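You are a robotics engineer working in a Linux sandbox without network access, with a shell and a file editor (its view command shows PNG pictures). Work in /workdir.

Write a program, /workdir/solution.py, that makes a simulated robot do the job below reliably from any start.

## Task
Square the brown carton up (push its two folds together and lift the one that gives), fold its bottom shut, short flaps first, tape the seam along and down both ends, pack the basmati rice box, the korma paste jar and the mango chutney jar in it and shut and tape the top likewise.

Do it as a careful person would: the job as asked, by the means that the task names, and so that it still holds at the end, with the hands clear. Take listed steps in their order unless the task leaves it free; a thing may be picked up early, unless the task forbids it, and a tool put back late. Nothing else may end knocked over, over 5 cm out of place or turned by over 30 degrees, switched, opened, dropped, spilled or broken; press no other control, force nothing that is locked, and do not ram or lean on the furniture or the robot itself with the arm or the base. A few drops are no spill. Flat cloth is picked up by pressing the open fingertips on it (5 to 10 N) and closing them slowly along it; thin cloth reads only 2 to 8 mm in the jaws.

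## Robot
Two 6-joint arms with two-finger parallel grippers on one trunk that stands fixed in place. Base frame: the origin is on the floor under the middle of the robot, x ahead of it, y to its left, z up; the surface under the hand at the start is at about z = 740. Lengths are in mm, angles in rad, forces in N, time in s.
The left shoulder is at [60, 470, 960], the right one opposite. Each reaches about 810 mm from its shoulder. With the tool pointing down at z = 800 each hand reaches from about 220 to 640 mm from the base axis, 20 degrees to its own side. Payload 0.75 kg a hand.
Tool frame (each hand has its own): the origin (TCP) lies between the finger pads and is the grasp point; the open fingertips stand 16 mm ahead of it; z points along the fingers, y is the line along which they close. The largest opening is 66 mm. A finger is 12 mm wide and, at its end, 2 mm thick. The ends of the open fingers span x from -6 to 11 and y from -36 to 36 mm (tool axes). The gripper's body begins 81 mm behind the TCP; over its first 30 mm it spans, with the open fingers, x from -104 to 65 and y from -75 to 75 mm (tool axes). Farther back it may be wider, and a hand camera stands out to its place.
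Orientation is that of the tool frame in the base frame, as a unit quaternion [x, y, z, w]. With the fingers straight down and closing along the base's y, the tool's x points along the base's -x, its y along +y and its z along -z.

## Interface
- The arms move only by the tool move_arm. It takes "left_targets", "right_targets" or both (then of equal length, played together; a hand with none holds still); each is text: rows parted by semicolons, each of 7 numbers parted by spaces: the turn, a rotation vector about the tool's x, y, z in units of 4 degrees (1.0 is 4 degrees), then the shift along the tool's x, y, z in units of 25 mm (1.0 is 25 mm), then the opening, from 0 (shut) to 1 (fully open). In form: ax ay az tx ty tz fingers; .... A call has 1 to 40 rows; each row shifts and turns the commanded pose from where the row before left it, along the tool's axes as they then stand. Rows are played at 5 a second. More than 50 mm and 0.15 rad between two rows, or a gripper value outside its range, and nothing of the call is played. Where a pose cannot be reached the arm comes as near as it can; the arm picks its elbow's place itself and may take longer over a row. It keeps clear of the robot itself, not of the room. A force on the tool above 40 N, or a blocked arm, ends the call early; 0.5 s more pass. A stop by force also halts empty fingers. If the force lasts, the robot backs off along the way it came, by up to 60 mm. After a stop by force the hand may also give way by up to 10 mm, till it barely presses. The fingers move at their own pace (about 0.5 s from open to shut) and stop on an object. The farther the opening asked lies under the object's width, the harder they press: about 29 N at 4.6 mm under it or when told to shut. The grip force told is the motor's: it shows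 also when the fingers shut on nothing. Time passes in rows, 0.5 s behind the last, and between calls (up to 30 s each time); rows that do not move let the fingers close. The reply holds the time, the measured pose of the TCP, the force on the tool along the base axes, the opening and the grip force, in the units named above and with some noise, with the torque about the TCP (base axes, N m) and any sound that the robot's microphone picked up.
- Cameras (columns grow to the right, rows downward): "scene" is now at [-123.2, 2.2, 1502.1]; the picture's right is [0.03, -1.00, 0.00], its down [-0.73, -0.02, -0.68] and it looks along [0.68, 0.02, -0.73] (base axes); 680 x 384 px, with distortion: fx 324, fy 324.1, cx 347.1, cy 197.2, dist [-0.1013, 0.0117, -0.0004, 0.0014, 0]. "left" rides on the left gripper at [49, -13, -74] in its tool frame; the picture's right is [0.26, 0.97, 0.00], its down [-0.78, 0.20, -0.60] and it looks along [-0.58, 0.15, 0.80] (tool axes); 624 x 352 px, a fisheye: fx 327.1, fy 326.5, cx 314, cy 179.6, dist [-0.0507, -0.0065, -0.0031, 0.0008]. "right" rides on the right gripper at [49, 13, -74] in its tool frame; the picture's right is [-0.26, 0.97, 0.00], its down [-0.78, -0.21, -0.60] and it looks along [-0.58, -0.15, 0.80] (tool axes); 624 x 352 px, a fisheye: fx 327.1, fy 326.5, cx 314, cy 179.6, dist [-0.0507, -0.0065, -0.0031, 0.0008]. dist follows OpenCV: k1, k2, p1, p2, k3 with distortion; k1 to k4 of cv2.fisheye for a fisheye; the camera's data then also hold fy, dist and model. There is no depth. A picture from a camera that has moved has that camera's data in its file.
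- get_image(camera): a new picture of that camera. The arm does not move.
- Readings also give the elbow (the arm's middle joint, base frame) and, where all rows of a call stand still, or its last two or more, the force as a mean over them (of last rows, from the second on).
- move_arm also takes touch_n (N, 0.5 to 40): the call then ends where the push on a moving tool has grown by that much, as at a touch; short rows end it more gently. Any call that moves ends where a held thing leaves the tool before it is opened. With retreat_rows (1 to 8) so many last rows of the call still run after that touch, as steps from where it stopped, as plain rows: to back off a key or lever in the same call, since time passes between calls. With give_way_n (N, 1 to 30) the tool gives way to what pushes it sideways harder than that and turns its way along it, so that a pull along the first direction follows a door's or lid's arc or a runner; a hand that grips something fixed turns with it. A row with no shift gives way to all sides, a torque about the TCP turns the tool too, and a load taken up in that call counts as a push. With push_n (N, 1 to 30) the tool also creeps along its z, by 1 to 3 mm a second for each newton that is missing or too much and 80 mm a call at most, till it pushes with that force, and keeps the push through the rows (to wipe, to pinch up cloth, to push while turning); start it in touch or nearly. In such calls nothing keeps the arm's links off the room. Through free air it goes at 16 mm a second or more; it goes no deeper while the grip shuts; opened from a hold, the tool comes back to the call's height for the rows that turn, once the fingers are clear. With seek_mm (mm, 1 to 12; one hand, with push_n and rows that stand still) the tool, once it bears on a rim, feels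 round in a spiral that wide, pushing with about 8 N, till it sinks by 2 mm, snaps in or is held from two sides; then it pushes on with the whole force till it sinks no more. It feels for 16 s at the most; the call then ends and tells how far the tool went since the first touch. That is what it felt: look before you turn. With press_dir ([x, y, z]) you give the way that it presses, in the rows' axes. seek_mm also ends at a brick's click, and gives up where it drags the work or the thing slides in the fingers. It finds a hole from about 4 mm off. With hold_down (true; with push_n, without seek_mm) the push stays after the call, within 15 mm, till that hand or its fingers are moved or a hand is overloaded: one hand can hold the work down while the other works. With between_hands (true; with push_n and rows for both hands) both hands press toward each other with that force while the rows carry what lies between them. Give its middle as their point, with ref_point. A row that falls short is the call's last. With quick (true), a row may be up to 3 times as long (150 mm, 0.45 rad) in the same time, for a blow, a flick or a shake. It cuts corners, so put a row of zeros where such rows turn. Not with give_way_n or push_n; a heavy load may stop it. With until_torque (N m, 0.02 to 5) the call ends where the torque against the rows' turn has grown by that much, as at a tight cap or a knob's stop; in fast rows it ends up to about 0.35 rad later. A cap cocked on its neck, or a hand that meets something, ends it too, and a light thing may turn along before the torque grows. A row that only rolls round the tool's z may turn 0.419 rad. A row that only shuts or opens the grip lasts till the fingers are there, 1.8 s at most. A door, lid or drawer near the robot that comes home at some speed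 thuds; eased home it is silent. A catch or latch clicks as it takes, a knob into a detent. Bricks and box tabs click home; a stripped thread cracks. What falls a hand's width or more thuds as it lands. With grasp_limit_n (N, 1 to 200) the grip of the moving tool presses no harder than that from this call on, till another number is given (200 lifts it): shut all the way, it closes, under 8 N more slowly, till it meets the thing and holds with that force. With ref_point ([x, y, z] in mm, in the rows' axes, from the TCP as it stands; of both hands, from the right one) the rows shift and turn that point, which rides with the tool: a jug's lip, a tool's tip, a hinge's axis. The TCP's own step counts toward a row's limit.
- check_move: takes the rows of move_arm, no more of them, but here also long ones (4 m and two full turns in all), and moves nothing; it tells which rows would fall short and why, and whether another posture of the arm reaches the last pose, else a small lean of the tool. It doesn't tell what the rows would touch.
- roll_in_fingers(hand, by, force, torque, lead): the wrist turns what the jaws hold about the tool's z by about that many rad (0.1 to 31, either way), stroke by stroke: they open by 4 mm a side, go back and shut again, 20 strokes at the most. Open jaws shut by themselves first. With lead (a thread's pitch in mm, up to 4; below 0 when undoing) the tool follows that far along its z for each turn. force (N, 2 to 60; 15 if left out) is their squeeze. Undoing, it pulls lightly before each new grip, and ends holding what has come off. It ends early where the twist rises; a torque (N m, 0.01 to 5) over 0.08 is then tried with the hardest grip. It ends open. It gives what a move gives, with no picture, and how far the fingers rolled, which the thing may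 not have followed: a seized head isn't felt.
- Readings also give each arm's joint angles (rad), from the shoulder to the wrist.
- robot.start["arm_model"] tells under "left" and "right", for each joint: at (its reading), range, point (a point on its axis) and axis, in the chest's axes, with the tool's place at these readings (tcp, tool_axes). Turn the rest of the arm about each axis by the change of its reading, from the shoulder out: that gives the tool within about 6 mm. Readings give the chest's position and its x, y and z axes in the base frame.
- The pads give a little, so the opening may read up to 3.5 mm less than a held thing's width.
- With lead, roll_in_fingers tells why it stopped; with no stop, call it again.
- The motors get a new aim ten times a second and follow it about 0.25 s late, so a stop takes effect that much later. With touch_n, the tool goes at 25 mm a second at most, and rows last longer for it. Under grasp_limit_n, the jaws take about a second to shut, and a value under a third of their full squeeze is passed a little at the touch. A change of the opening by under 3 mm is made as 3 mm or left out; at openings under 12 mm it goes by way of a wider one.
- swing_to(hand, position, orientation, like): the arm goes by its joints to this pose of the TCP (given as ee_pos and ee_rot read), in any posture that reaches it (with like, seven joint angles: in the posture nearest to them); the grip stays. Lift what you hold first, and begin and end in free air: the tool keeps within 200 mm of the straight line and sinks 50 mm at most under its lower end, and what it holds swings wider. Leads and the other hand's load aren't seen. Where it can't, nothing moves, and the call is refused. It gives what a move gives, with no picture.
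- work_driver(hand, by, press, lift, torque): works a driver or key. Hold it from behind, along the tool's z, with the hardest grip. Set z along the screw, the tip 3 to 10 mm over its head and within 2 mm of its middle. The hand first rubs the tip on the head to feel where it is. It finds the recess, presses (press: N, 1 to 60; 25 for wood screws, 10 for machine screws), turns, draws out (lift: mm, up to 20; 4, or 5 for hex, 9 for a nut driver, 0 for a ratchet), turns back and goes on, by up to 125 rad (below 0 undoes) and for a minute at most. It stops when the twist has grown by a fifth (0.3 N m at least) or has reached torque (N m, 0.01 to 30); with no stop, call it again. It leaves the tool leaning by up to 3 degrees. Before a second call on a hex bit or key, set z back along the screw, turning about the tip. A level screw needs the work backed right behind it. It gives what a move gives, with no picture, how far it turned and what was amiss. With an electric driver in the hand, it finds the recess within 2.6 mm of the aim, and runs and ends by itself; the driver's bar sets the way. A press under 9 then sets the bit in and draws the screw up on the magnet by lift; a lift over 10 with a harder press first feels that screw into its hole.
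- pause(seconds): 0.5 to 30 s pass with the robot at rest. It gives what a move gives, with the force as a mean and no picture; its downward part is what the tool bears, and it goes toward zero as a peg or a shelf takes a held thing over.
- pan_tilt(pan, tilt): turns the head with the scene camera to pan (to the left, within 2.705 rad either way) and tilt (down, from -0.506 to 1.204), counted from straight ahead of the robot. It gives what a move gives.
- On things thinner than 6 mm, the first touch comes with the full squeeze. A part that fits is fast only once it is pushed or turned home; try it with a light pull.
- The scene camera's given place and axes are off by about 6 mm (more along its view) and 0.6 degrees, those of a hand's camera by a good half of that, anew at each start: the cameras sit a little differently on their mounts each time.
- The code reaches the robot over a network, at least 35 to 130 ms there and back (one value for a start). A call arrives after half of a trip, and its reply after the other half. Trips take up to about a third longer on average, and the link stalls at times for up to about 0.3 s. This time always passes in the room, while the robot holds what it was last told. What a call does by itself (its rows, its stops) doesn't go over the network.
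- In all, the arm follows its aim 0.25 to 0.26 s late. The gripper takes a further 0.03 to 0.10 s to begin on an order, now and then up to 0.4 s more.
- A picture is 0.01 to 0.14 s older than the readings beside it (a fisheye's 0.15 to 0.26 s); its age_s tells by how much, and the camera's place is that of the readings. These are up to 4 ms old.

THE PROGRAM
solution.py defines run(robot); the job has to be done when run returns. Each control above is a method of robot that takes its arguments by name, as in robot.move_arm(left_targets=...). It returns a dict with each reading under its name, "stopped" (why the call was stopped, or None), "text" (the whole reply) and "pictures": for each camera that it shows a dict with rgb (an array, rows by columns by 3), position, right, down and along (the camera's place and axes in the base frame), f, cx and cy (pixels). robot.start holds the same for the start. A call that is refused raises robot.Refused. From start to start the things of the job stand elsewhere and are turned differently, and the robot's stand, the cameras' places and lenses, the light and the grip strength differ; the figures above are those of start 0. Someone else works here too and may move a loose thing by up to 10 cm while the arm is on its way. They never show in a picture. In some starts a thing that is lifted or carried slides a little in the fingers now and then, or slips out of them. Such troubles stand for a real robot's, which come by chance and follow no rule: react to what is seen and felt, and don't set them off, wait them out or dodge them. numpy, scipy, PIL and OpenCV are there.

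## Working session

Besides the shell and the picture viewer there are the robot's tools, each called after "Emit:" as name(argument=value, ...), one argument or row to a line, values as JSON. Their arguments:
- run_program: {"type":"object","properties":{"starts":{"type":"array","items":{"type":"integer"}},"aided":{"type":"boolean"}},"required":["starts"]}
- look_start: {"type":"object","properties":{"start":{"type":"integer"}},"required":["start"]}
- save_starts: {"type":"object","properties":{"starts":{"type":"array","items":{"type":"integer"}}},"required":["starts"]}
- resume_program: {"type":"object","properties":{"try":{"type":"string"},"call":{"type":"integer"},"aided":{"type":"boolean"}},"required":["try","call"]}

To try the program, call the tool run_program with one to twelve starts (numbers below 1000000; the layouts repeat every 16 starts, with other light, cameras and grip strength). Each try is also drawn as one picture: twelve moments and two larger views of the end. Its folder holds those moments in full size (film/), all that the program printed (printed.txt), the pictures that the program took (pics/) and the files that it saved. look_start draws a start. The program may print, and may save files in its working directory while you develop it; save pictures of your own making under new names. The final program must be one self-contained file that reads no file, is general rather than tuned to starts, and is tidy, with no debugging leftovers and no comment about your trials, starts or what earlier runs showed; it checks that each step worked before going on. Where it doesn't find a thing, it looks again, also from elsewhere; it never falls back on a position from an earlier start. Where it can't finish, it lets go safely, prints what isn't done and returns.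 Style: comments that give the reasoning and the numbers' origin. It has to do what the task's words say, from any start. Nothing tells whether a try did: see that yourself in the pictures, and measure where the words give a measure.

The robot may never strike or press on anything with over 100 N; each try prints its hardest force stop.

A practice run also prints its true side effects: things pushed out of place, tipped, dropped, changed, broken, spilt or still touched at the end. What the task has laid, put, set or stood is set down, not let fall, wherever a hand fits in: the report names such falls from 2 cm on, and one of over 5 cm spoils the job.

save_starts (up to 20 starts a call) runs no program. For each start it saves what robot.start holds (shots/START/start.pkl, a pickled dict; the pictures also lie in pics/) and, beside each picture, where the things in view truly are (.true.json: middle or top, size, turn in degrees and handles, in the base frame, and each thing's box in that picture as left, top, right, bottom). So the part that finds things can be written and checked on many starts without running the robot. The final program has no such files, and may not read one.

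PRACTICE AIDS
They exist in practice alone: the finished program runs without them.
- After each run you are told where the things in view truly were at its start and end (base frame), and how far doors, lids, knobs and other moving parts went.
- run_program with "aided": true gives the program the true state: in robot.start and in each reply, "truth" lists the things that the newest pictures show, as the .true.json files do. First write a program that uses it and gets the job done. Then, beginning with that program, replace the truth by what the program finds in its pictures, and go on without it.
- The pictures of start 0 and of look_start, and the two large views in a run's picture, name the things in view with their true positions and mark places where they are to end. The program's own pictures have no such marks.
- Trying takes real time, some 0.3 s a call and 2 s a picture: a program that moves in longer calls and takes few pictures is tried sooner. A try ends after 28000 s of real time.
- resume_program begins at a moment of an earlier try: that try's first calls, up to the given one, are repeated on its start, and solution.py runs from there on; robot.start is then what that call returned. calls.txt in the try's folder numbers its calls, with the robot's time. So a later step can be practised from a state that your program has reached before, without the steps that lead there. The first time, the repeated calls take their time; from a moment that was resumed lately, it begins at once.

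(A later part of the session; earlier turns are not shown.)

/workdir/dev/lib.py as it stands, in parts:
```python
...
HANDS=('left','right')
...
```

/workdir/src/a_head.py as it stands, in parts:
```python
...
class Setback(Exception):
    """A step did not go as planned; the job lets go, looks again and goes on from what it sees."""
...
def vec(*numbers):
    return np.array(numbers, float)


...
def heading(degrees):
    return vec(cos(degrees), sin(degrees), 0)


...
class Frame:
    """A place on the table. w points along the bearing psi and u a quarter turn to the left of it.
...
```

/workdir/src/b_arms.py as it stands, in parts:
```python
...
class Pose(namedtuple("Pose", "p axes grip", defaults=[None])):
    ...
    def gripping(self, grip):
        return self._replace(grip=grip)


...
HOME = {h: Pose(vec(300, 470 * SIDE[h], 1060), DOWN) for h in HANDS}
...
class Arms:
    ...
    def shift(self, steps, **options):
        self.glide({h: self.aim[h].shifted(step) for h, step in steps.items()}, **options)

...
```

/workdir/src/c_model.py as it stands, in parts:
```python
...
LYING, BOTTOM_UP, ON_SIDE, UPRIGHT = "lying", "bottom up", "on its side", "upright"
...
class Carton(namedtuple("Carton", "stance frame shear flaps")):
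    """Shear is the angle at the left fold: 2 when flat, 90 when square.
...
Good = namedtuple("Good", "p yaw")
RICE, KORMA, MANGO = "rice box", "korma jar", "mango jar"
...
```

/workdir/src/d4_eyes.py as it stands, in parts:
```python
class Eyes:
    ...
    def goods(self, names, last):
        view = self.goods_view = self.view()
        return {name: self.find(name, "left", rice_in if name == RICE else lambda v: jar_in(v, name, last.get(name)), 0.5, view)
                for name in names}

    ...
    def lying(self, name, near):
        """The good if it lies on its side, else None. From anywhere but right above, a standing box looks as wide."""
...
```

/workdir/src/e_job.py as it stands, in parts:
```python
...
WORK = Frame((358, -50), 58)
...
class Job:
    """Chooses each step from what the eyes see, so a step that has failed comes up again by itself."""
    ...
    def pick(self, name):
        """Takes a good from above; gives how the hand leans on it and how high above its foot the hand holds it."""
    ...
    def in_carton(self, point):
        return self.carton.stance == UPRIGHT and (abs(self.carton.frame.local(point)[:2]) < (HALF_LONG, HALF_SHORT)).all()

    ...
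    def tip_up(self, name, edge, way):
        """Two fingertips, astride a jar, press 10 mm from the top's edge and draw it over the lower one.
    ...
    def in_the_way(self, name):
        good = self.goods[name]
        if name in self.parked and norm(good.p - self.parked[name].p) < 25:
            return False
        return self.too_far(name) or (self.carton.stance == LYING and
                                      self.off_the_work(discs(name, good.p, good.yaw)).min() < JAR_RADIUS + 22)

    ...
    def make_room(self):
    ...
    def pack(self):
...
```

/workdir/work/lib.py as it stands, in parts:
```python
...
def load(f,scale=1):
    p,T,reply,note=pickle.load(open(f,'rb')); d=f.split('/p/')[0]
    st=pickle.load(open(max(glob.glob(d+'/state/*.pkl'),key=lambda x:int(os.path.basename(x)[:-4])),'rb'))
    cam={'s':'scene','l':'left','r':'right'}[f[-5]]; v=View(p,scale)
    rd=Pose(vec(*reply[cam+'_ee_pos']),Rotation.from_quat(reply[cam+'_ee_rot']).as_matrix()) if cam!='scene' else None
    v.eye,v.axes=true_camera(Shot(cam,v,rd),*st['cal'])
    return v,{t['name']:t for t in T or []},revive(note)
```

```bash
cd /workdir && cat work/lib.py | head -12; ls shots | wc -l; ls shots/1 shots/1/pics 2>/dev/null | head -20; cat > work/fuzz.py <<'EOF'
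exec(open('/workdir/work/lib.py').read())
import json, traceback, sys
P={}
for f in glob.glob('/workdir/shots/*/pics/*scene*.true.json')+glob.glob('/workdir/shots/*/*scene*.true.json'):
    s=int(f.split('/')[3])%16; T=json.load(open(f)); T=T if isinstance(T,list) else T.get('things',T)
    for t in T:
        for n,k in ((RICE,'basmati'),(KORMA,'korma paste'),(MANGO,'mango')):
            if t['name'].startswith(k): P[s,n]=(vec(*t['centre'][:2],0),t['yaw'])
print(len(P), np.min([p for p,_ in P.values()],0), np.max([p for p,_ in P.values()],0))
class A2(Arms):
    def __init__(s): s.offsets={h:np.zeros(6) for h in HANDS}; s.aim={h:HOME[h].gripping(1) for h in HANDS}
    def call(s,c,**k): return {'stopped':None,'text':''}
    def measured(s,h): return s.aim[h]
    def width(s,h): return 48
    def set_down(s,hs,doubt=4): s.shift({h:Z*(z-s.aim[h].p[2]) for h,z in hs.items()})
class E2:
    def room(s,n,g): return lambda pts: np.full(len(pts),100.)
    def good_under_hand(s,n,g): return g
def job(n,g,st):
    j=Job.__new__(Job); j.arms=A2(); j.eyes=E2(); j.goods={n:g}; j.parked={}; j.packed=[]; j.confirm=lambda:None; j.handled=None
    j.carton=Carton(st,Frame((400,-200),0) if st==LYING else WORK,2,(0,)*8); return j
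rng=np.random.default_rng(0); bad=Counter(); N=0; ex={}
for (s,n),(p,y) in P.items():
  for k in range(10):
    g=Good(p+rng.uniform(60,110)*heading(rng.uniform(0,360)),y+rng.uniform(-25,25)); j=job(n,g,rng.choice([LYING,UPRIGHT])); N+=1
    if j.in_carton(g.p) or g.p[0]<250: continue
    try:
        for i in range(6):
            if not j.in_the_way(n): break
            j.make_room()
        else: raise Setback('loop')
        j.carton=Carton(UPRIGHT,WORK,90,(0,)*8); j.pack()
    except Setback as x:
        w=n[0]+' '+' < '.join(f'{f.name}:{f.lineno}' for f in traceback.extract_tb(sys.exc_info()[2])[:0:-1]); bad[w]+=1; ex.setdefault(w,[]).append((*j.goods[n].p[:2].round().astype(int).tolist(),round(g.yaw)))
print(N)
for w in bad: print(bad[w],w,ex[w][:8])
EOF
time python3 work/fuzz.py
```

```text
import glob,pickle,os,warnings
warnings.simplefilter('ignore')
for f in sorted(glob.glob('/workdir/src/*.py')): exec(open(f).read())
np.set_printoptions(precision=1,suppress=True,linewidth=200)
def revive(o):
    if isinstance(o, dict): return globals()[o['_t']](*map(revive, o['a'])) if '_t' in o else {k: revive(v) for k, v in o.items()}
    if type(o) in (list, tuple): return type(o)(map(revive, o))
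    return o
def load(f,scale=1):
    p,T,reply,note=pickle.load(open(f,'rb')); d=f.split('/p/')[0]
    st=pickle.load(open(max(glob.glob(d+'/state/*.pkl'),key=lambda x:int(os.path.basename(x)[:-4])),'rb'))
    cam={'s':'scene','l':'left','r':'right'}[f[-5]]; v=View(p,scale)
16
shots/1:
pics
start.pkl

shots/1/pics:
000_left.json
000_left.png
000_left.true.json
000_right.json
000_right.png
000_right.true.json
000_scene.json
000_scene.png
000_scene.true.json
48 [299. -28.   0.] [664. 280.   0.]
480
real	1m8.569s
user	1m8.363s
sys	0m0.070s
```

```bash
cd /workdir && cat > work/fuzz2.py <<'EOF'
exec(open('/workdir/work/fuzz.py').read().split('rng=')[0])
class E3(Eyes):
    def view(s,*a): return None
lying_in=lambda v,n,near:(1,Good(near,YAW)); top_in=lambda *a:(0,None)
print('     '+' '.join(f'{y:4d}' for y in range(440,-161,-50)))
for x in range(760,219,-45):
    row=''
    for y in range(440,-161,-50):
        p=vec(x,y,0); c=''; YAW=0
        j=job(RICE,Good(p,0),LYING)
        try: E3(j.arms).lying(RICE,p); c+='.'
        except Setback: c+='L'
        aim=dict(j.arms.aim)
        for n in (RICE,KORMA):
            k=0
            for a in range(0,360,45):
                j.arms.aim=dict(aim)
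                try: j.tip_up(n,p+33*heading(a),heading(a))
                except Setback: k+=1
            c+=str(k) if k else '.'
        j=job(KORMA,Good(p,0),LYING)
        try: j.make_room() if j.in_the_way(KORMA) else j.pick(KORMA); c+='.'
        except Setback: c+='M'
        row+=c+' '
    print(f'{x:4d}',row)
EOF
time python3 work/fuzz2.py
```

```text
48 [299. -28.   0.] [664. 280.   0.]
      440  390  340  290  240  190  140   90   40  -10  -60 -110 -160
 760 .33. .33. .33. .44. .44. .44M .87M .88M .88M .88M L88M L88M L88M 
 715 .22. .22. .22. .22. .33. .44. .44. .55M .88M .88M .88M L88M L88M 
 670 .... .... ..1. .12. .22. .22. .33. .44. .44. .87M .88M .88M L88M 
 625 .... .... .... .... .... .11. .22. .33. .33. .45. .87M .88M .88M 
 580 .... .... .... .... .... .... .... .12. .33. .33. .55. .88M .88M 
 535 .... .... .... .... .... .... .... .... .11. .33. .33. .55. .88M 
 490 .... .... .... .... .... .... .... .... .... .11. .33. .43. .66M 
 445 .... .... .... .... .... .... .... .... .... .... .22. .33. .44. 
 400 .... .... .... .... .... .... .... .... .... .... .11. .22. .44. 
 355 .... .... .... .... .... .... .... .... .... .... .... .22. .33. 
 310 .... .... .... .... .... .... .... .... .... .... .... .12. .22. 
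 265 .... .... .... .... .... .... .... .... .... .... .... .... .22. 
 220 .... .... .... .... .... .... .... .... .... .... .... .... .22. 
real	1m59.064s
user	1m58.784s
sys	0m0.075s
```

```bash
cd /workdir && ./bld final && cp -r src bak/src191 && cp solution.py bak/solution191.py
```

```text
(no output)
```

Emit:
run_program(
  starts=[252,253,254,255,256,257,258,259,260,261,262,263],
)

```text
start 252: the program ran to its end; ended at 1147 s after 543 calls; force stops 0; side effects: none; picture: runs/191_start252/film.png
truly, at the start (base frame, mm): brown carton middle [445.0, -205.0, 742.0], turned -90.0 degrees; basmati rice box middle [308.0, 101.0, 773.0], turned 82.0 degrees; brown carton inside top [400.0, -205.0, 818.0], turned -90.0 degrees; korma paste jar middle [505.0, 160.0, 773.0], turned 32.0 degrees; mango chutney jar middle [455.0, 0.0, 773.0], turned -84.0 degrees; lid middle [455.0, 0.0, 802.0], turned -84.0 degrees; lid middle [505.0, 160.0, 802.0], turned 32.0 degrees; gold star middle [445.0, 245.0, 777.0], turned -90.0 degrees; brown carton left bottom flap middle [360.0, -170.0, 748.0], turned to 0.0 degrees (shut 90.0, open 0.0); wooden bead middle [380.0, 306.0, 752.0], turned 90.0 degrees; brown carton front bottom flap middle [356.0, -205.0, 742.0], turned to 0.0 degrees (shut 90.0, open 0.0); brown carton left wall middle [445.0, -170.0, 748.0], turned to 2.0 degrees (shut 90.0, open 0.0); brown carton back bottom flap middle [356.0, -355.0, 751.0], turned to 0.0 degrees (shut 90.0, open 0.0); red candle middle [532.0, 273.0, 773.0], turned 90.0 degrees; brown carton back wall middle [445.0, -355.0, 751.0], turned to 178.0 degrees (shut 90.0, open 0.0); wooden bead middle [442.0, 337.0, 752.0], turned 90.0 degrees
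truly, at the end (base frame, mm): brown carton middle [390.0, 10.0, 792.0], turned -30.0 degrees; wooden bead middle [380.0, 430.0, 752.0], turned 90.0 degrees; wooden bead middle [380.0, 368.0, 752.0], turned 90.0 degrees; wooden bead middle [442.0, 399.0, 752.0], turned 90.0 degrees; wooden bead middle [380.0, 306.0, 752.0], turned 90.0 degrees; wooden bead middle [442.0, 337.0, 752.0], turned 90.0 degrees; red tape gun middle [455.0, -611.0, 769.0], turned 5.0 degrees; red candle middle [532.0, 408.0, 773.0], turned 90.0 degrees; red tree stand middle [485.0, 610.0, 855.0], turned -90.0 degrees; white candle middle [532.0, 363.0, 773.0], turned 90.0 degrees; gold star middle [445.0, 245.0, 777.0], turned -90.0 degrees; white candle middle [532.0, 318.0, 773.0], turned 90.0 degrees; red candle middle [577.0, 408.0, 773.0], turned 90.0 degrees; red candle middle [577.0, 363.0, 773.0], turned 90.0 degrees; red candle middle [532.0, 273.0, 773.0], turned 90.0 degrees; candle holder middle [555.0, 340.0, 748.0], turned -90.0 degrees
truly, parts that move: brown carton left bottom flap turns from 90 (shut) to 0 (open) degrees: 0 at the start, 0 to 149.8 on the way, 89.9 at the end; brown carton front bottom flap turns from 90 (shut) to 0 (open) degrees: 0 at the start, -0.8 to 90.5 on the way, 90 at the end; brown carton left wall turns from 90 (shut) to 0 (open) degrees: 2 at the start, 2 to 135 on the way, 87.4 at the end; brown carton back bottom flap turns from 90 (shut) to 0 (open) degrees: 0 at the start, -2.7 to 90.5 on the way, 90 at the end; brown carton back wall turns from 90 (shut) to 0 (open) degrees: 178 at the start, 45 to 178 on the way, 92.6 at the end; brown carton left top flap turns from 90 (shut) to 0 (open) degrees: 0 at the start, -75.9 to 110.3 on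 the way, 90 at the end; brown carton front top flap turns from 90 (shut) to 0 (open) degrees: 0 at the start, -77.1 to 90.3 on the way, 90.3 at the end; brown carton back top flap turns from 90 (shut) to 0 (open) degrees: 0 at the start, -73.4 to 90.4 on the way, 90.2 at the end
tape: the roller sinks between the flaps

start 253: the program ran to its end; ended at 1104 s after 494 calls; force stops 0; side effects: none; picture: runs/191_start253/film.png
truly, at the start (base frame, mm): brown carton middle [445.0, -55.0, 742.0], turned -90.0 degrees; basmati rice box middle [524.0, 259.0, 773.0], turned -13.0 degrees; brown carton inside top [400.0, -55.0, 818.0], turned -90.0 degrees; korma paste jar middle [334.0, 209.0, 773.0], turned 10.0 degrees; mango chutney jar middle [411.0, 149.0, 773.0], turned 102.0 degrees; lid middle [334.0, 209.0, 802.0], turned 10.0 degrees; lid middle [411.0, 149.0, 802.0], turned 102.0 degrees; gold star middle [445.0, 395.0, 777.0], turned -90.0 degrees; brown carton left bottom flap middle [360.0, -20.0, 748.0], turned to 0.0 degrees (shut 90.0, open 0.0); brown carton left wall middle [445.0, -20.0, 748.0], turned to 2.0 degrees (shut 90.0, open 0.0); brown carton front bottom flap middle [356.0, -55.0, 742.0], turned to 0.0 degrees (shut 90.0, open 0.0); wooden bead middle [380.0, 456.0, 752.0], turned 90.0 degrees; red candle middle [532.0, 423.0, 773.0], turned 90.0 degrees; brown carton left top flap middle [530.0, -20.0, 748.0], turned to 0.0 degrees (shut 90.0, open 0.0); brown carton back bottom flap middle [356.0, -205.0, 751.0], turned to 0.0 degrees (shut 90.0, open 0.0); white candle middle [577.0, 423.0, 773.0], turned 90.0 degrees
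truly, at the end (base frame, mm): brown carton middle [390.0, 12.0, 792.0], turned -30.0 degrees; wooden bead middle [380.0, 456.0, 752.0], turned 90.0 degrees; wooden bead middle [380.0, 518.0, 752.0], turned 90.0 degrees; gold star middle [445.0, 395.0, 777.0], turned -90.0 degrees; wooden bead middle [380.0, 580.0, 752.0], turned 90.0 degrees; wooden bead middle [442.0, 487.0, 752.0], turned 90.0 degrees; red tape gun middle [458.0, -469.0, 769.0], turned 10.0 degrees; wooden bead middle [442.0, 549.0, 752.0], turned 90.0 degrees; white candle middle [532.0, 468.0, 773.0], turned 90.0 degrees; white candle middle [532.0, 513.0, 773.0], turned 90.0 degrees; red candle middle [532.0, 423.0, 773.0], turned 90.0 degrees; red candle middle [532.0, 558.0, 773.0], turned 90.0 degrees; white candle middle [577.0, 468.0, 773.0], turned 90.0 degrees; red candle middle [577.0, 513.0, 773.0], turned 90.0 degrees; white candle middle [577.0, 423.0, 773.0], turned 90.0 degrees; candle holder middle [555.0, 490.0, 748.0], turned -90.0 degrees
truly, parts that move: brown carton left bottom flap turns from 90 (shut) to 0 (open) degrees: 0 at the start, 0 to 150.3 on the way, 90 at the end; brown carton left wall turns from 90 (shut) to 0 (open) degrees: 2 at the start, 2 to 135 on the way, 87.5 at the end; brown carton front bottom flap turns from 90 (shut) to 0 (open) degrees: 0 at the start, -2.5 to 90.5 on the way, 90 at the end; brown carton left top flap turns from 90 (shut) to 0 (open) degrees: 0 at the start, -73.3 to 110.2 on the way, 90 at the end; brown carton back bottom flap turns from 90 (shut) to 0 (open) degrees: 0 at the start, -2.9 to 90.5 on the way, 90 at the end; brown carton front top flap turns from 90 (shut) to 0 (open) degrees: 0 at the start, -72 to 90.3 on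 the way, 90.3 at the end; brown carton back wall turns from 90 (shut) to 0 (open) degrees: 178 at the start, 45 to 178 on the way, 92.5 at the end; brown carton back top flap turns from 90 (shut) to 0 (open) degrees: 0 at the start, -79.2 to 90.4 on the way, 90.2 at the end
tape: stopped in row 17 (right hand): the held thing left the tool; the commanded pose is now the measured one

start 254: the program ran to its end; ended at 1209 s after 571 calls; force stops 1, the hardest at 40 N; side effects: none; picture: runs/191_start254/film.png
truly, at the start (base frame, mm): brown carton middle [445.0, -105.0, 742.0], turned -90.0 degrees; basmati rice box middle [484.0, 146.0, 773.0], turned 132.0 degrees; brown carton inside top [400.0, -105.0, 818.0], turned -90.0 degrees; korma paste jar middle [313.0, 103.0, 773.0], turned 172.0 degrees; mango chutney jar middle [619.0, 138.0, 773.0], turned -79.0 degrees; lid middle [313.0, 103.0, 802.0], turned 172.0 degrees; brown carton back bottom flap middle [356.0, -255.0, 751.0], turned to 0.0 degrees (shut 90.0, open 0.0); brown carton front bottom flap middle [356.0, -105.0, 742.0], turned to 0.0 degrees (shut 90.0, open 0.0); brown carton left bottom flap middle [360.0, -70.0, 748.0], turned to 0.0 degrees (shut 90.0, open 0.0); brown carton back wall middle [445.0, -255.0, 751.0], turned to 178.0 degrees (shut 90.0, open 0.0); brown carton left wall middle [445.0, -70.0, 748.0], turned to 2.0 degrees (shut 90.0, open 0.0); gold star middle [445.0, 345.0, 777.0], turned -90.0 degrees; lid middle [619.0, 138.0, 802.0], turned -79.0 degrees; brown carton left top flap middle [530.0, -70.0, 748.0], turned to 0.0 degrees (shut 90.0, open 0.0); brown carton back top flap middle [534.0, -255.0, 751.0], turned to 0.0 degrees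 (shut 90.0, open 0.0); brown carton front top flap middle [534.0, -105.0, 742.0], turned to 0.0 degrees (shut 90.0, open 0.0)
truly, at the end (base frame, mm): brown carton middle [393.0, 14.0, 792.0], turned -31.0 degrees; wooden bead middle [380.0, 468.0, 752.0], turned 90.0 degrees; wooden bead middle [380.0, 530.0, 752.0], turned 90.0 degrees; wooden bead middle [380.0, 406.0, 752.0], turned 90.0 degrees; wooden bead middle [442.0, 499.0, 752.0], turned 90.0 degrees; wooden bead middle [442.0, 437.0, 752.0], turned 90.0 degrees; red tape gun middle [461.0, -520.0, 769.0], turned 10.0 degrees; gold star middle [445.0, 345.0, 777.0], turned -90.0 degrees; white candle middle [532.0, 463.0, 773.0], turned 90.0 degrees; red candle middle [532.0, 508.0, 773.0], turned 90.0 degrees; white candle middle [532.0, 418.0, 773.0], turned 90.0 degrees; red candle middle [532.0, 373.0, 773.0], turned 90.0 degrees; red candle middle [577.0, 463.0, 773.0], turned 90.0 degrees; red candle middle [577.0, 508.0, 773.0], turned 90.0 degrees; white candle middle [577.0, 418.0, 773.0], turned 90.0 degrees; candle holder middle [555.0, 440.0, 748.0], turned -90.0 degrees
truly, parts that move: brown carton back bottom flap turns from 90 (shut) to 0 (open) degrees: 0 at the start, -2.7 to 90.5 on the way, 90 at the end; brown carton front bottom flap turns from 90 (shut) to 0 (open) degrees: 0 at the start, -0.3 to 90.5 on the way, 90 at the end; brown carton left bottom flap turns from 90 (shut) to 0 (open) degrees: 0 at the start, 0 to 150.5 on the way, 89.8 at the end; brown carton back wall turns from 90 (shut) to 0 (open) degrees: 178 at the start, 45 to 178 on the way, 92 at the end; brown carton left wall turns from 90 (shut) to 0 (open) degrees: 2 at the start, 2 to 135 on the way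, 88 at the end; brown carton left top flap turns from 90 (shut) to 0 (open) degrees: 0 at the start, -73.1 to 108.3 on the way, 90 at the end; brown carton back top flap turns from 90 (shut) to 0 (open) degrees: 0 at the start, -75.9 to 90.4 on the way, 90.2 at the end; brown carton front top flap turns from 90 (shut) to 0 (open) degrees: 0 at the start, -76.7 to 90.3 on the way, 90.3 at the end
pack: stopped in row 1 (left hand): the force on the tool passed its limit at 40 N (the readings are from after the stop); the commanded pose is now the measured one
tape: stopped in row 4 (right hand): the held thing left the tool; the commanded pose is now the measured one
tidy_gun: stopped in row 8 (right hand): the held thing left the tool; the commanded pose is now the measured one
tidy_gun: the tape gun is not under the hand
tidy_gun: an arm fell short of its way

start 255: the program ran to its end; ended at 1077 s after 489 calls; force stops 0; side effects: none; picture: runs/191_start255/film.png
truly, at the start (base frame, mm): brown carton middle [437.0, -145.0, 742.0], turned -89.0 degrees; basmati rice box middle [556.0, 176.0, 773.0], turned -138.0 degrees; brown carton inside top [392.0, -146.0, 818.0], turned -89.0 degrees; korma paste jar middle [387.0, 24.0, 773.0], turned 79.0 degrees; mango chutney jar middle [299.0, 35.0, 773.0], turned 11.0 degrees; lid middle [299.0, 35.0, 802.0], turned 11.0 degrees; lid middle [387.0, 24.0, 802.0], turned 79.0 degrees; gold star middle [445.0, 245.0, 777.0], turned -90.0 degrees; brown carton left bottom flap middle [352.0, -111.0, 748.0], turned to 0.0 degrees (shut 90.0, open 0.0); brown carton front bottom flap middle [348.0, -146.0, 742.0], turned to 0.0 degrees (shut 90.0, open 0.0); brown carton left wall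 middle [436.0, -110.0, 748.0], turned to 2.0 degrees (shut 90.0, open 0.0); wooden bead middle [380.0, 306.0, 752.0], turned 90.0 degrees; brown carton back bottom flap middle [350.0, -296.0, 751.0], turned to 0.0 degrees (shut 90.0, open 0.0); red candle middle [532.0, 273.0, 773.0], turned 90.0 degrees; brown carton left top flap middle [521.0, -109.0, 748.0], turned to 0.0 degrees (shut 90.0, open 0.0); brown carton back wall middle [439.0, -295.0, 751.0], turned to 178.0 degrees (shut 90.0, open 0.0)
truly, at the end (base frame, mm): brown carton middle [387.0, 14.0, 792.0], turned -31.0 degrees; wooden bead middle [380.0, 430.0, 752.0], turned 90.0 degrees; wooden bead middle [380.0, 368.0, 752.0], turned 90.0 degrees; wooden bead middle [442.0, 399.0, 752.0], turned 90.0 degrees; wooden bead middle [380.0, 306.0, 752.0], turned 90.0 degrees; wooden bead middle [442.0, 337.0, 752.0], turned 90.0 degrees; red candle middle [532.0, 408.0, 773.0], turned 90.0 degrees; red tree stand middle [485.0, 610.0, 855.0], turned -90.0 degrees; white candle middle [532.0, 363.0, 773.0], turned 90.0 degrees; gold star middle [445.0, 245.0, 777.0], turned -90.0 degrees; white candle middle [532.0, 318.0, 773.0], turned 90.0 degrees; red candle middle [577.0, 408.0, 773.0], turned 90.0 degrees; red candle middle [577.0, 363.0, 773.0], turned 90.0 degrees; red candle middle [532.0, 273.0, 773.0], turned 90.0 degrees; red tape gun middle [553.0, -599.0, 769.0], turned 9.0 degrees; candle holder middle [555.0, 340.0, 748.0], turned -90.0 degrees
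truly, parts that move: brown carton left bottom flap turns from 90 (shut) to 0 (open) degrees: 0 at the start, 0 to 150.5 on the way, 89.7 at the end; brown carton front bottom flap turns from 90 (shut) to 0 (open) degrees: 0 at the start, -0.4 to 90.5 on the way, 90 at the end; brown carton left wall turns from 90 (shut) to 0 (open) degrees: 2 at the start, 2 to 135 on the way, 88.7 at the end; brown carton back bottom flap turns from 90 (shut) to 0 (open) degrees: 0 at the start, -2.5 to 90.5 on the way, 90 at the end; brown carton left top flap turns from 90 (shut) to 0 (open) degrees: 0 at the start, -74.5 to 109.8 on the way, 90 at the end; brown carton back wall turns from 90 (shut) to 0 (open) degrees: 178 at the start, 45 to 178 on the way, 91.3 at the end; brown carton front top flap turns from 90 (shut) to 0 (open) degrees: 0 at the start, -77 to 90.4 on the way, 90.3 at the end; brown carton back top flap turns from 90 (shut) to 0 (open) degrees: 0 at the start, -76.3 to 90.5 on the way, 90.2 at the end

start 256: the program ran to its end; ended at 1171 s after 551 calls; force stops 0; side effects: none; picture: runs/191_start256/film.png
truly, at the start (base frame, mm): brown carton middle [404.0, -145.0, 742.0], turned -99.0 degrees; basmati rice box middle [599.0, 146.0, 773.0], turned 169.0 degrees; brown carton inside top [360.0, -138.0, 818.0], turned -99.0 degrees; korma paste jar middle [384.0, 104.0, 773.0], turned -155.0 degrees; mango chutney jar middle [480.0, 38.0, 773.0], turned 110.0 degrees; lid middle [384.0, 104.0, 802.0], turned -155.0 degrees; lid middle [480.0, 38.0, 802.0], turned 110.0 degrees; brown carton left bottom flap middle [326.0, -97.0, 748.0], turned to 0.0 degrees (shut 90.0, open 0.0); brown carton front bottom flap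 middle [317.0, -131.0, 742.0], turned to 0.0 degrees (shut 90.0, open 0.0); brown carton left wall middle [410.0, -111.0, 748.0], turned to 2.0 degrees (shut 90.0, open 0.0); brown carton back bottom flap middle [293.0, -279.0, 751.0], turned to 0.0 degrees (shut 90.0, open 0.0); gold star middle [445.0, 295.0, 777.0], turned -90.0 degrees; brown carton back wall middle [380.0, -293.0, 751.0], turned to 178.0 degrees (shut 90.0, open 0.0); brown carton left top flap middle [494.0, -125.0, 748.0], turned to 0.0 degrees (shut 90.0, open 0.0); brown carton front top flap middle [492.0, -160.0, 742.0], turned to 0.0 degrees (shut 90.0, open 0.0); wooden bead middle [380.0, 356.0, 752.0], turned 90.0 degrees
truly, at the end (base frame, mm): brown carton middle [384.0, 12.0, 792.0], turned -31.0 degrees; wooden bead middle [380.0, 480.0, 752.0], turned 90.0 degrees; wooden bead middle [380.0, 418.0, 752.0], turned 90.0 degrees; wooden bead middle [380.0, 356.0, 752.0], turned 90.0 degrees; wooden bead middle [442.0, 449.0, 752.0], turned 90.0 degrees; red tape gun middle [447.0, -522.0, 769.0], turned 1.0 degrees; wooden bead middle [442.0, 387.0, 752.0], turned 90.0 degrees; gold star middle [445.0, 295.0, 777.0], turned -90.0 degrees; red candle middle [532.0, 458.0, 773.0], turned 90.0 degrees; white candle middle [532.0, 413.0, 773.0], turned 90.0 degrees; white candle middle [532.0, 368.0, 773.0], turned 90.0 degrees; red tree stand middle [485.0, 660.0, 855.0], turned -90.0 degrees; red candle middle [532.0, 323.0, 773.0], turned 90.0 degrees; red candle middle [577.0, 458.0, 773.0], turned 90.0 degrees; red candle middle [577.0, 413.0, 773.0], turned 90.0 degrees; candle holder middle [555.0, 390.0, 748.0], turned -90.0 degrees
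truly, parts that move: brown carton left bottom flap turns from 90 (shut) to 0 (open) degrees: 0 at the start, 0 to 150.6 on the way, 89.7 at the end; brown carton front bottom flap turns from 90 (shut) to 0 (open) degrees: 0 at the start, -0.1 to 90.3 on the way, 90 at the end; brown carton left wall turns from 90 (shut) to 0 (open) degrees: 2 at the start, 2 to 135 on the way, 87.4 at the end; brown carton back bottom flap turns from 90 (shut) to 0 (open) degrees: 0 at the start, -3.1 to 90.3 on the way, 90 at the end; brown carton back wall turns from 90 (shut) to 0 (open) degrees: 178 at the start, 45 to 178 on the way, 92.6 at the end; brown carton left top flap turns from 90 (shut) to 0 (open) degrees: 0 at the start, -72.6 to 109.7 on the way, 90 at the end; brown carton front top flap turns from 90 (shut) to 0 (open) degrees: 0 at the start, -73.8 to 90.3 on the way, 90.3 at the end; brown carton back top flap turns from 90 (shut) to 0 (open) degrees: 0 at the start, -78.8 to 90.4 on the way, 90.2 at the end
pack: the rice box is not under the hand

start 257: the program ran to its end; ended at 1091 s after 498 calls; force stops 0; side effects: none; picture: runs/191_start257/film.png
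truly, at the start (base frame, mm): brown carton middle [393.0, -140.0, 742.0], turned -100.0 degrees; basmati rice box middle [548.0, 122.0, 773.0], turned -7.0 degrees; brown carton inside top [349.0, -133.0, 818.0], turned -100.0 degrees; korma paste jar middle [419.0, 52.0, 773.0], turned 98.0 degrees; mango chutney jar middle [389.0, 158.0, 773.0], turned 29.0 degrees; lid middle [389.0, 158.0, 802.0], turned 29.0 degrees; lid middle [419.0, 52.0, 802.0], turned 98.0 degrees; brown carton left bottom flap middle [315.0, -92.0, 748.0], turned to 0.0 degrees (shut 90.0, open 0.0); brown carton front bottom flap middle [305.0, -126.0, 742.0], turned to 0.0 degrees (shut 90.0, open 0.0); brown carton left wall middle [399.0, -106.0, 748.0], turned to 2.0 degrees (shut 90.0, open 0.0); brown carton back bottom flap middle [280.0, -273.0, 751.0], turned to 0.0 degrees (shut 90.0, open 0.0); brown carton back wall middle [368.0, -288.0, 751.0], turned to 178.0 degrees (shut 90.0, open 0.0); brown carton left top flap middle [482.0, -120.0, 748.0], turned to 0.0 degrees (shut 90.0, open 0.0); brown carton front top flap middle [480.0, -155.0, 742.0], turned to 0.0 degrees (shut 90.0, open 0.0); gold star middle [395.0, 345.0, 777.0], turned -90.0 degrees; brown carton back top flap middle [456.0, -303.0, 751.0], turned to 0.0 degrees (shut 90.0, open 0.0)
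truly, at the end (base frame, mm): brown carton middle [390.0, 14.0, 792.0], turned -30.0 degrees; wooden bead middle [330.0, 468.0, 752.0], turned 90.0 degrees; wooden bead middle [330.0, 530.0, 752.0], turned 90.0 degrees; wooden bead middle [330.0, 406.0, 752.0], turned 90.0 degrees; wooden bead middle [392.0, 499.0, 752.0], turned 90.0 degrees; wooden bead middle [392.0, 437.0, 752.0], turned 90.0 degrees; red tape gun middle [421.0, -507.0, 769.0], turned 10.0 degrees; gold star middle [395.0, 345.0, 777.0], turned -90.0 degrees; white candle middle [482.0, 463.0, 773.0], turned 90.0 degrees; red candle middle [482.0, 508.0, 773.0], turned 90.0 degrees; white candle middle [482.0, 418.0, 773.0], turned 90.0 degrees; red candle middle [482.0, 373.0, 773.0], turned 90.0 degrees; red candle middle [527.0, 463.0, 773.0], turned 90.0 degrees; red candle middle [527.0, 508.0, 773.0], turned 90.0 degrees; white candle middle [527.0, 418.0, 773.0], turned 90.0 degrees; candle holder middle [505.0, 440.0, 748.0], turned -90.0 degrees
truly, parts that move: brown carton left bottom flap turns from 90 (shut) to 0 (open) degrees: 0 at the start, 0 to 149.6 on the way, 89.7 at the end; brown carton front bottom flap turns from 90 (shut) to 0 (open) degrees: 0 at the start, 0 to 90.5 on the way, 90 at the end; brown carton left wall turns from 90 (shut) to 0 (open) degrees: 2 at the start, 2 to 135 on the way, 89.1 at the end; brown carton back bottom flap turns from 90 (shut) to 0 (open) degrees: 0 at the start, -2.9 to 90.5 on the way, 90 at the end; brown carton back wall turns from 90 (shut) to 0 (open) degrees: 178 at the start, 45 to 178 on the way, 90.9 at the end; brown carton left top flap turns from 90 (shut) to 0 (open) degrees: 0 at the start, -75.2 to 109 on the way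, 90 at the end; brown carton front top flap turns from 90 (shut) to 0 (open) degrees: 0 at the start, -75.7 to 90.4 on the way, 90.3 at the end; brown carton back top flap turns from 90 (shut) to 0 (open) degrees: 0 at the start, -78 to 90.7 on the way, 90.2 at the end

start 258: the program ran to its end; ended at 1013 s after 468 calls; force stops 0; side effects: none; picture: runs/191_start258/film.png
truly, at the start (base frame, mm): brown carton middle [401.0, -248.0, 742.0], turned -102.0 degrees; basmati rice box middle [400.0, 42.0, 773.0], turned 103.0 degrees; brown carton inside top [357.0, -239.0, 818.0], turned -102.0 degrees; korma paste jar middle [312.0, 194.0, 773.0], turned 125.0 degrees; mango chutney jar middle [545.0, 93.0, 773.0], turned -130.0 degrees; brown carton back top flap middle [456.0, -414.0, 751.0], turned to 0.0 degrees (shut 90.0, open 0.0); brown carton back wall middle [369.0, -395.0, 751.0], turned to 178.0 degrees (shut 90.0, open 0.0); brown carton front top flap middle [487.0, -267.0, 742.0], turned to 0.0 degrees (shut 90.0, open 0.0); brown carton left top flap middle [491.0, -232.0, 748.0], turned to 0.0 degrees (shut 90.0, open 0.0); brown carton left wall middle [408.0, -214.0, 748.0], turned to 2.0 degrees (shut 90.0, open 0.0); lid middle [312.0, 194.0, 802.0], turned 125.0 degrees; carton leaflet middle [660.0, -252.0, 873.0], turned -96.0 degrees; brown carton back bottom flap middle [282.0, -376.0, 751.0], turned to 0.0 degrees (shut 90.0, open 0.0); brown carton front bottom flap middle [314.0, -229.0, 742.0], turned to 0.0 degrees (shut 90.0, open 0.0); brown carton left bottom flap middle [325.0, -196.0, 748.0], turned to 0.0 degrees (shut 90.0, open 0.0); gold star middle [395.0, 245.0, 777.0], turned -90.0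 degrees
truly, at the end (base frame, mm): brown carton middle [391.0, 19.0, 792.0], turned -30.0 degrees; wooden bead middle [330.0, 430.0, 752.0], turned 90.0 degrees; wooden bead middle [330.0, 368.0, 752.0], turned 90.0 degrees; wooden bead middle [392.0, 399.0, 752.0], turned 90.0 degrees; red candle middle [482.0, 408.0, 773.0], turned 90.0 degrees; wooden bead middle [392.0, 337.0, 752.0], turned 90.0 degrees; wooden bead middle [330.0, 306.0, 752.0], turned 90.0 degrees; white candle middle [482.0, 363.0, 773.0], turned 90.0 degrees; red tree stand middle [435.0, 610.0, 855.0], turned -90.0 degrees; red candle middle [527.0, 408.0, 773.0], turned 90.0 degrees; white candle middle [482.0, 318.0, 773.0], turned 90.0 degrees; red tape gun middle [464.0, -616.0, 769.0], turned 10.0 degrees; gold star middle [395.0, 245.0, 777.0], turned -90.0 degrees; red candle middle [527.0, 363.0, 773.0], turned 90.0 degrees; red candle middle [482.0, 273.0, 773.0], turned 90.0 degrees; candle holder middle [505.0, 340.0, 748.0], turned -90.0 degrees
truly, parts that move: brown carton back top flap turns from 90 (shut) to 0 (open) degrees: 0 at the start, -82.1 to 90.4 on the way, 90.2 at the end; brown carton back wall turns from 90 (shut) to 0 (open) degrees: 178 at the start, 45 to 178 on the way, 91.9 at the end; brown carton front top flap turns from 90 (shut) to 0 (open) degrees: 0 at the start, -71.8 to 90.3 on the way, 90.3 at the end; brown carton left top flap turns from 90 (shut) to 0 (open) degrees: 0 at the start, -72.8 to 108.4 on the way, 90 at the end; brown carton left wall turns from 90 (shut) to 0 (open) degrees: 2 at the start, 2 to 135 on the way, 88.1 at the end; brown carton back bottom flap turns from 90 (shut) to 0 (open) degrees: 0 at the start, -3.6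 to 90.5 on the way, 90 at the end; brown carton front bottom flap turns from 90 (shut) to 0 (open) degrees: 0 at the start, -1.8 to 90.5 on the way, 90 at the end; brown carton left bottom flap turns from 90 (shut) to 0 (open) degrees: 0 at the start, 0 to 149.4 on the way, 89.7 at the end

start 259: the program ran to its end; ended at 1001 s after 445 calls; force stops 0; side effects: none; picture: runs/191_start259/film.png
truly, at the start (base frame, mm): brown carton middle [445.0, -55.0, 742.0], turned -90.0 degrees; basmati rice box middle [561.0, 149.0, 773.0], turned 129.0 degrees; brown carton inside top [400.0, -55.0, 818.0], turned -90.0 degrees; korma paste jar middle [395.0, 218.0, 773.0], turned 142.0 degrees; mango chutney jar middle [500.0, 273.0, 773.0], turned -144.0 degrees; lid middle [395.0, 218.0, 802.0], turned 142.0 degrees; lid middle [500.0, 273.0, 802.0], turned -144.0 degrees; gold star middle [445.0, 395.0, 777.0], turned -90.0 degrees; wooden bead middle [380.0, 456.0, 752.0], turned 90.0 degrees; red candle middle [532.0, 423.0, 773.0], turned 90.0 degrees; brown carton left bottom flap middle [360.0, -20.0, 748.0], turned to 0.0 degrees (shut 90.0, open 0.0); brown carton front bottom flap middle [356.0, -55.0, 742.0], turned to 0.0 degrees (shut 90.0, open 0.0); wooden bead middle [442.0, 487.0, 752.0], turned 90.0 degrees; white candle middle [532.0, 468.0, 773.0], turned 90.0 degrees; white candle middle [577.0, 423.0, 773.0], turned 90.0 degrees; wooden bead middle [380.0, 518.0, 752.0], turned 90.0 degrees
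truly, at the end (base frame, mm): brown carton middle [392.0, 11.0, 792.0], turned -32.0 degrees; wooden bead middle [380.0, 456.0, 752.0], turned 90.0 degrees; wooden bead middle [380.0, 518.0, 752.0], turned 90.0 degrees; gold star middle [445.0, 395.0, 777.0], turned -90.0 degrees; wooden bead middle [380.0, 580.0, 752.0], turned 90.0 degrees; wooden bead middle [442.0, 487.0, 752.0], turned 90.0 degrees; wooden bead middle [442.0, 549.0, 752.0], turned 90.0 degrees; red tape gun middle [461.0, -470.0, 769.0], turned 10.0 degrees; white candle middle [532.0, 468.0, 773.0], turned 90.0 degrees; red candle middle [532.0, 423.0, 773.0], turned 90.0 degrees; white candle middle [532.0, 513.0, 773.0], turned 90.0 degrees; red candle middle [532.0, 558.0, 773.0], turned 90.0 degrees; white candle middle [577.0, 468.0, 773.0], turned 90.0 degrees; white candle middle [577.0, 423.0, 773.0], turned 90.0 degrees; red candle middle [577.0, 513.0, 773.0], turned 90.0 degrees; candle holder middle [555.0, 490.0, 748.0], turned -90.0 degrees
truly, parts that move: brown carton left bottom flap turns from 90 (shut) to 0 (open) degrees: 0 at the start, 0 to 150.4 on the way, 90 at the end; brown carton front bottom flap turns from 90 (shut) to 0 (open) degrees: 0 at the start, -0.2 to 90.5 on the way, 90 at the end; brown carton left wall turns from 90 (shut) to 0 (open) degrees: 2 at the start, 2 to 135 on the way, 88.9 at the end; brown carton back bottom flap turns from 90 (shut) to 0 (open) degrees: 0 at the start, -2.8 to 90.6 on the way, 90 at the end; brown carton left top flap turns from 90 (shut) to 0 (open) degrees: 0 at the start, -74.5 to 109.5 on the way, 90 at the end; brown carton front top flap turns from 90 (shut) to 0 (open) degrees: 0 at the start, -75.8 to 90.4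 on the way, 90.3 at the end; brown carton back wall turns from 90 (shut) to 0 (open) degrees: 178 at the start, 45 to 178 on the way, 91.1 at the end; brown carton back top flap turns from 90 (shut) to 0 (open) degrees: 0 at the start, -77.6 to 90.6 on the way, 90.2 at the end

start 260: the program ran to its end; ended at 1074 s after 476 calls; force stops 0; side effects: none; picture: runs/191_start260/film.png
truly, at the start (base frame, mm): brown carton middle [416.0, -123.0, 742.0], turned -95.0 degrees; basmati rice box middle [576.0, 154.0, 773.0], turned -12.0 degrees; brown carton inside top [372.0, -120.0, 818.0], turned -95.0 degrees; korma paste jar middle [304.0, 58.0, 773.0], turned 22.0 degrees; mango chutney jar middle [403.0, 205.0, 773.0], turned -109.0 degrees; lid middle [304.0, 58.0, 802.0], turned 22.0 degrees; lid middle [403.0, 205.0, 802.0], turned -109.0 degrees; brown carton left bottom flap middle [335.0, -81.0, 748.0], turned to 0.0 degrees (shut 90.0, open 0.0); brown carton front bottom flap middle [328.0, -116.0, 742.0], turned to 0.0 degrees (shut 90.0, open 0.0); brown carton left wall middle [419.0, -89.0, 748.0], turned to 2.0 degrees (shut 90.0, open 0.0); brown carton back bottom flap middle [314.0, -265.0, 751.0], turned to 0.0 degrees (shut 90.0, open 0.0); brown carton back wall middle [403.0, -273.0, 751.0], turned to 178.0 degrees (shut 90.0, open 0.0); brown carton left top flap middle [504.0, -96.0, 748.0], turned to 0.0 degrees (shut 90.0, open 0.0); brown carton front top flap middle [504.0, -131.0, 742.0], turned to 0.0 degrees (shut 90.0, open 0.0); brown carton back top flap middle [491.0, -281.0, 751.0], turned to 0.0 degrees (shut 90.0, open 0.0); gold star middle [395.0, 345.0, 777.0], turned -90.0 degrees
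truly, at the end (base frame, mm): brown carton middle [394.0, 10.0, 792.0], turned -31.0 degrees; wooden bead middle [330.0, 468.0, 752.0], turned 90.0 degrees; wooden bead middle [330.0, 406.0, 752.0], turned 90.0 degrees; wooden bead middle [330.0, 530.0, 752.0], turned 90.0 degrees; wooden bead middle [392.0, 437.0, 752.0], turned 90.0 degrees; red tape gun middle [412.0, -517.0, 769.0], turned 10.0 degrees; wooden bead middle [392.0, 499.0, 752.0], turned 90.0 degrees; gold star middle [395.0, 345.0, 777.0], turned -90.0 degrees; white candle middle [482.0, 463.0, 773.0], turned 90.0 degrees; red candle middle [482.0, 508.0, 773.0], turned 90.0 degrees; white candle middle [482.0, 418.0, 773.0], turned 90.0 degrees; red candle middle [482.0, 373.0, 773.0], turned 90.0 degrees; red candle middle [527.0, 463.0, 773.0], turned 90.0 degrees; red candle middle [527.0, 508.0, 773.0], turned 90.0 degrees; white candle middle [527.0, 418.0, 773.0], turned 90.0 degrees; candle holder middle [505.0, 440.0, 748.0], turned -90.0 degrees
truly, parts that move: brown carton left bottom flap turns from 90 (shut) to 0 (open) degrees: 0 at the start, 0 to 149.9 on the way, 89.7 at the end; brown carton front bottom flap turns from 90 (shut) to 0 (open) degrees: 0 at the start, -2.7 to 90.5 on the way, 90 at the end; brown carton left wall turns from 90 (shut) to 0 (open) degrees: 2 at the start, 2 to 135 on the way, 88.4 at the end; brown carton back bottom flap turns from 90 (shut) to 0 (open) degrees: 0 at the start, -2.8 to 90.6 on the way, 90 at the end; brown carton back wall turns from 90 (shut) to 0 (open) degrees: 178 at the start, 45 to 178 on the way, 91.6 at the end; brown carton left top flap turns from 90 (shut) to 0 (open) degrees: 0 at the start, -73.7 to 110.5 on the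 way, 90 at the end; brown carton front top flap turns from 90 (shut) to 0 (open) degrees: 0 at the start, -71.4 to 90.3 on the way, 90.3 at the end; brown carton back top flap turns from 90 (shut) to 0 (open) degrees: 0 at the start, -80.7 to 90.4 on the way, 90.2 at the end

start 261: the program ran to its end; ended at 1117 s after 538 calls; force stops 0; side effects: none; picture: runs/191_start261/film.png
truly, at the start (base frame, mm): brown carton middle [477.0, -84.0, 742.0], turned -108.0 degrees; basmati rice box middle [664.0, 201.0, 773.0], turned -175.0 degrees; brown carton inside top [435.0, -70.0, 818.0], turned -108.0 degrees; korma paste jar middle [383.0, 107.0, 773.0], turned -79.0 degrees; mango chutney jar middle [548.0, 132.0, 773.0], turned 138.0 degrees; lid middle [383.0, 107.0, 802.0], turned -79.0 degrees; brown carton back bottom flap middle [347.0, -200.0, 751.0], turned to 0.0 degrees (shut 90.0, open 0.0); gold star middle [495.0, 345.0, 777.0], turned -90.0 degrees; lid middle [548.0, 132.0, 802.0], turned 138.0 degrees; brown carton front bottom flap middle [393.0, -57.0, 742.0], turned to 0.0 degrees (shut 90.0, open 0.0); brown carton back wall middle [432.0, -227.0, 751.0], turned to 178.0 degrees (shut 90.0, open 0.0); wooden bead middle [430.0, 406.0, 752.0], turned 90.0 degrees; brown carton left bottom flap middle [407.0, -25.0, 748.0], turned to 0.0 degrees (shut 90.0, open 0.0); brown carton left wall middle [488.0, -50.0, 748.0], turned to 2.0 degrees (shut 90.0, open 0.0); red candle middle [582.0, 373.0, 773.0], turned 90.0 degrees; wooden bead middle [492.0, 437.0, 752.0], turned 90.0 degrees
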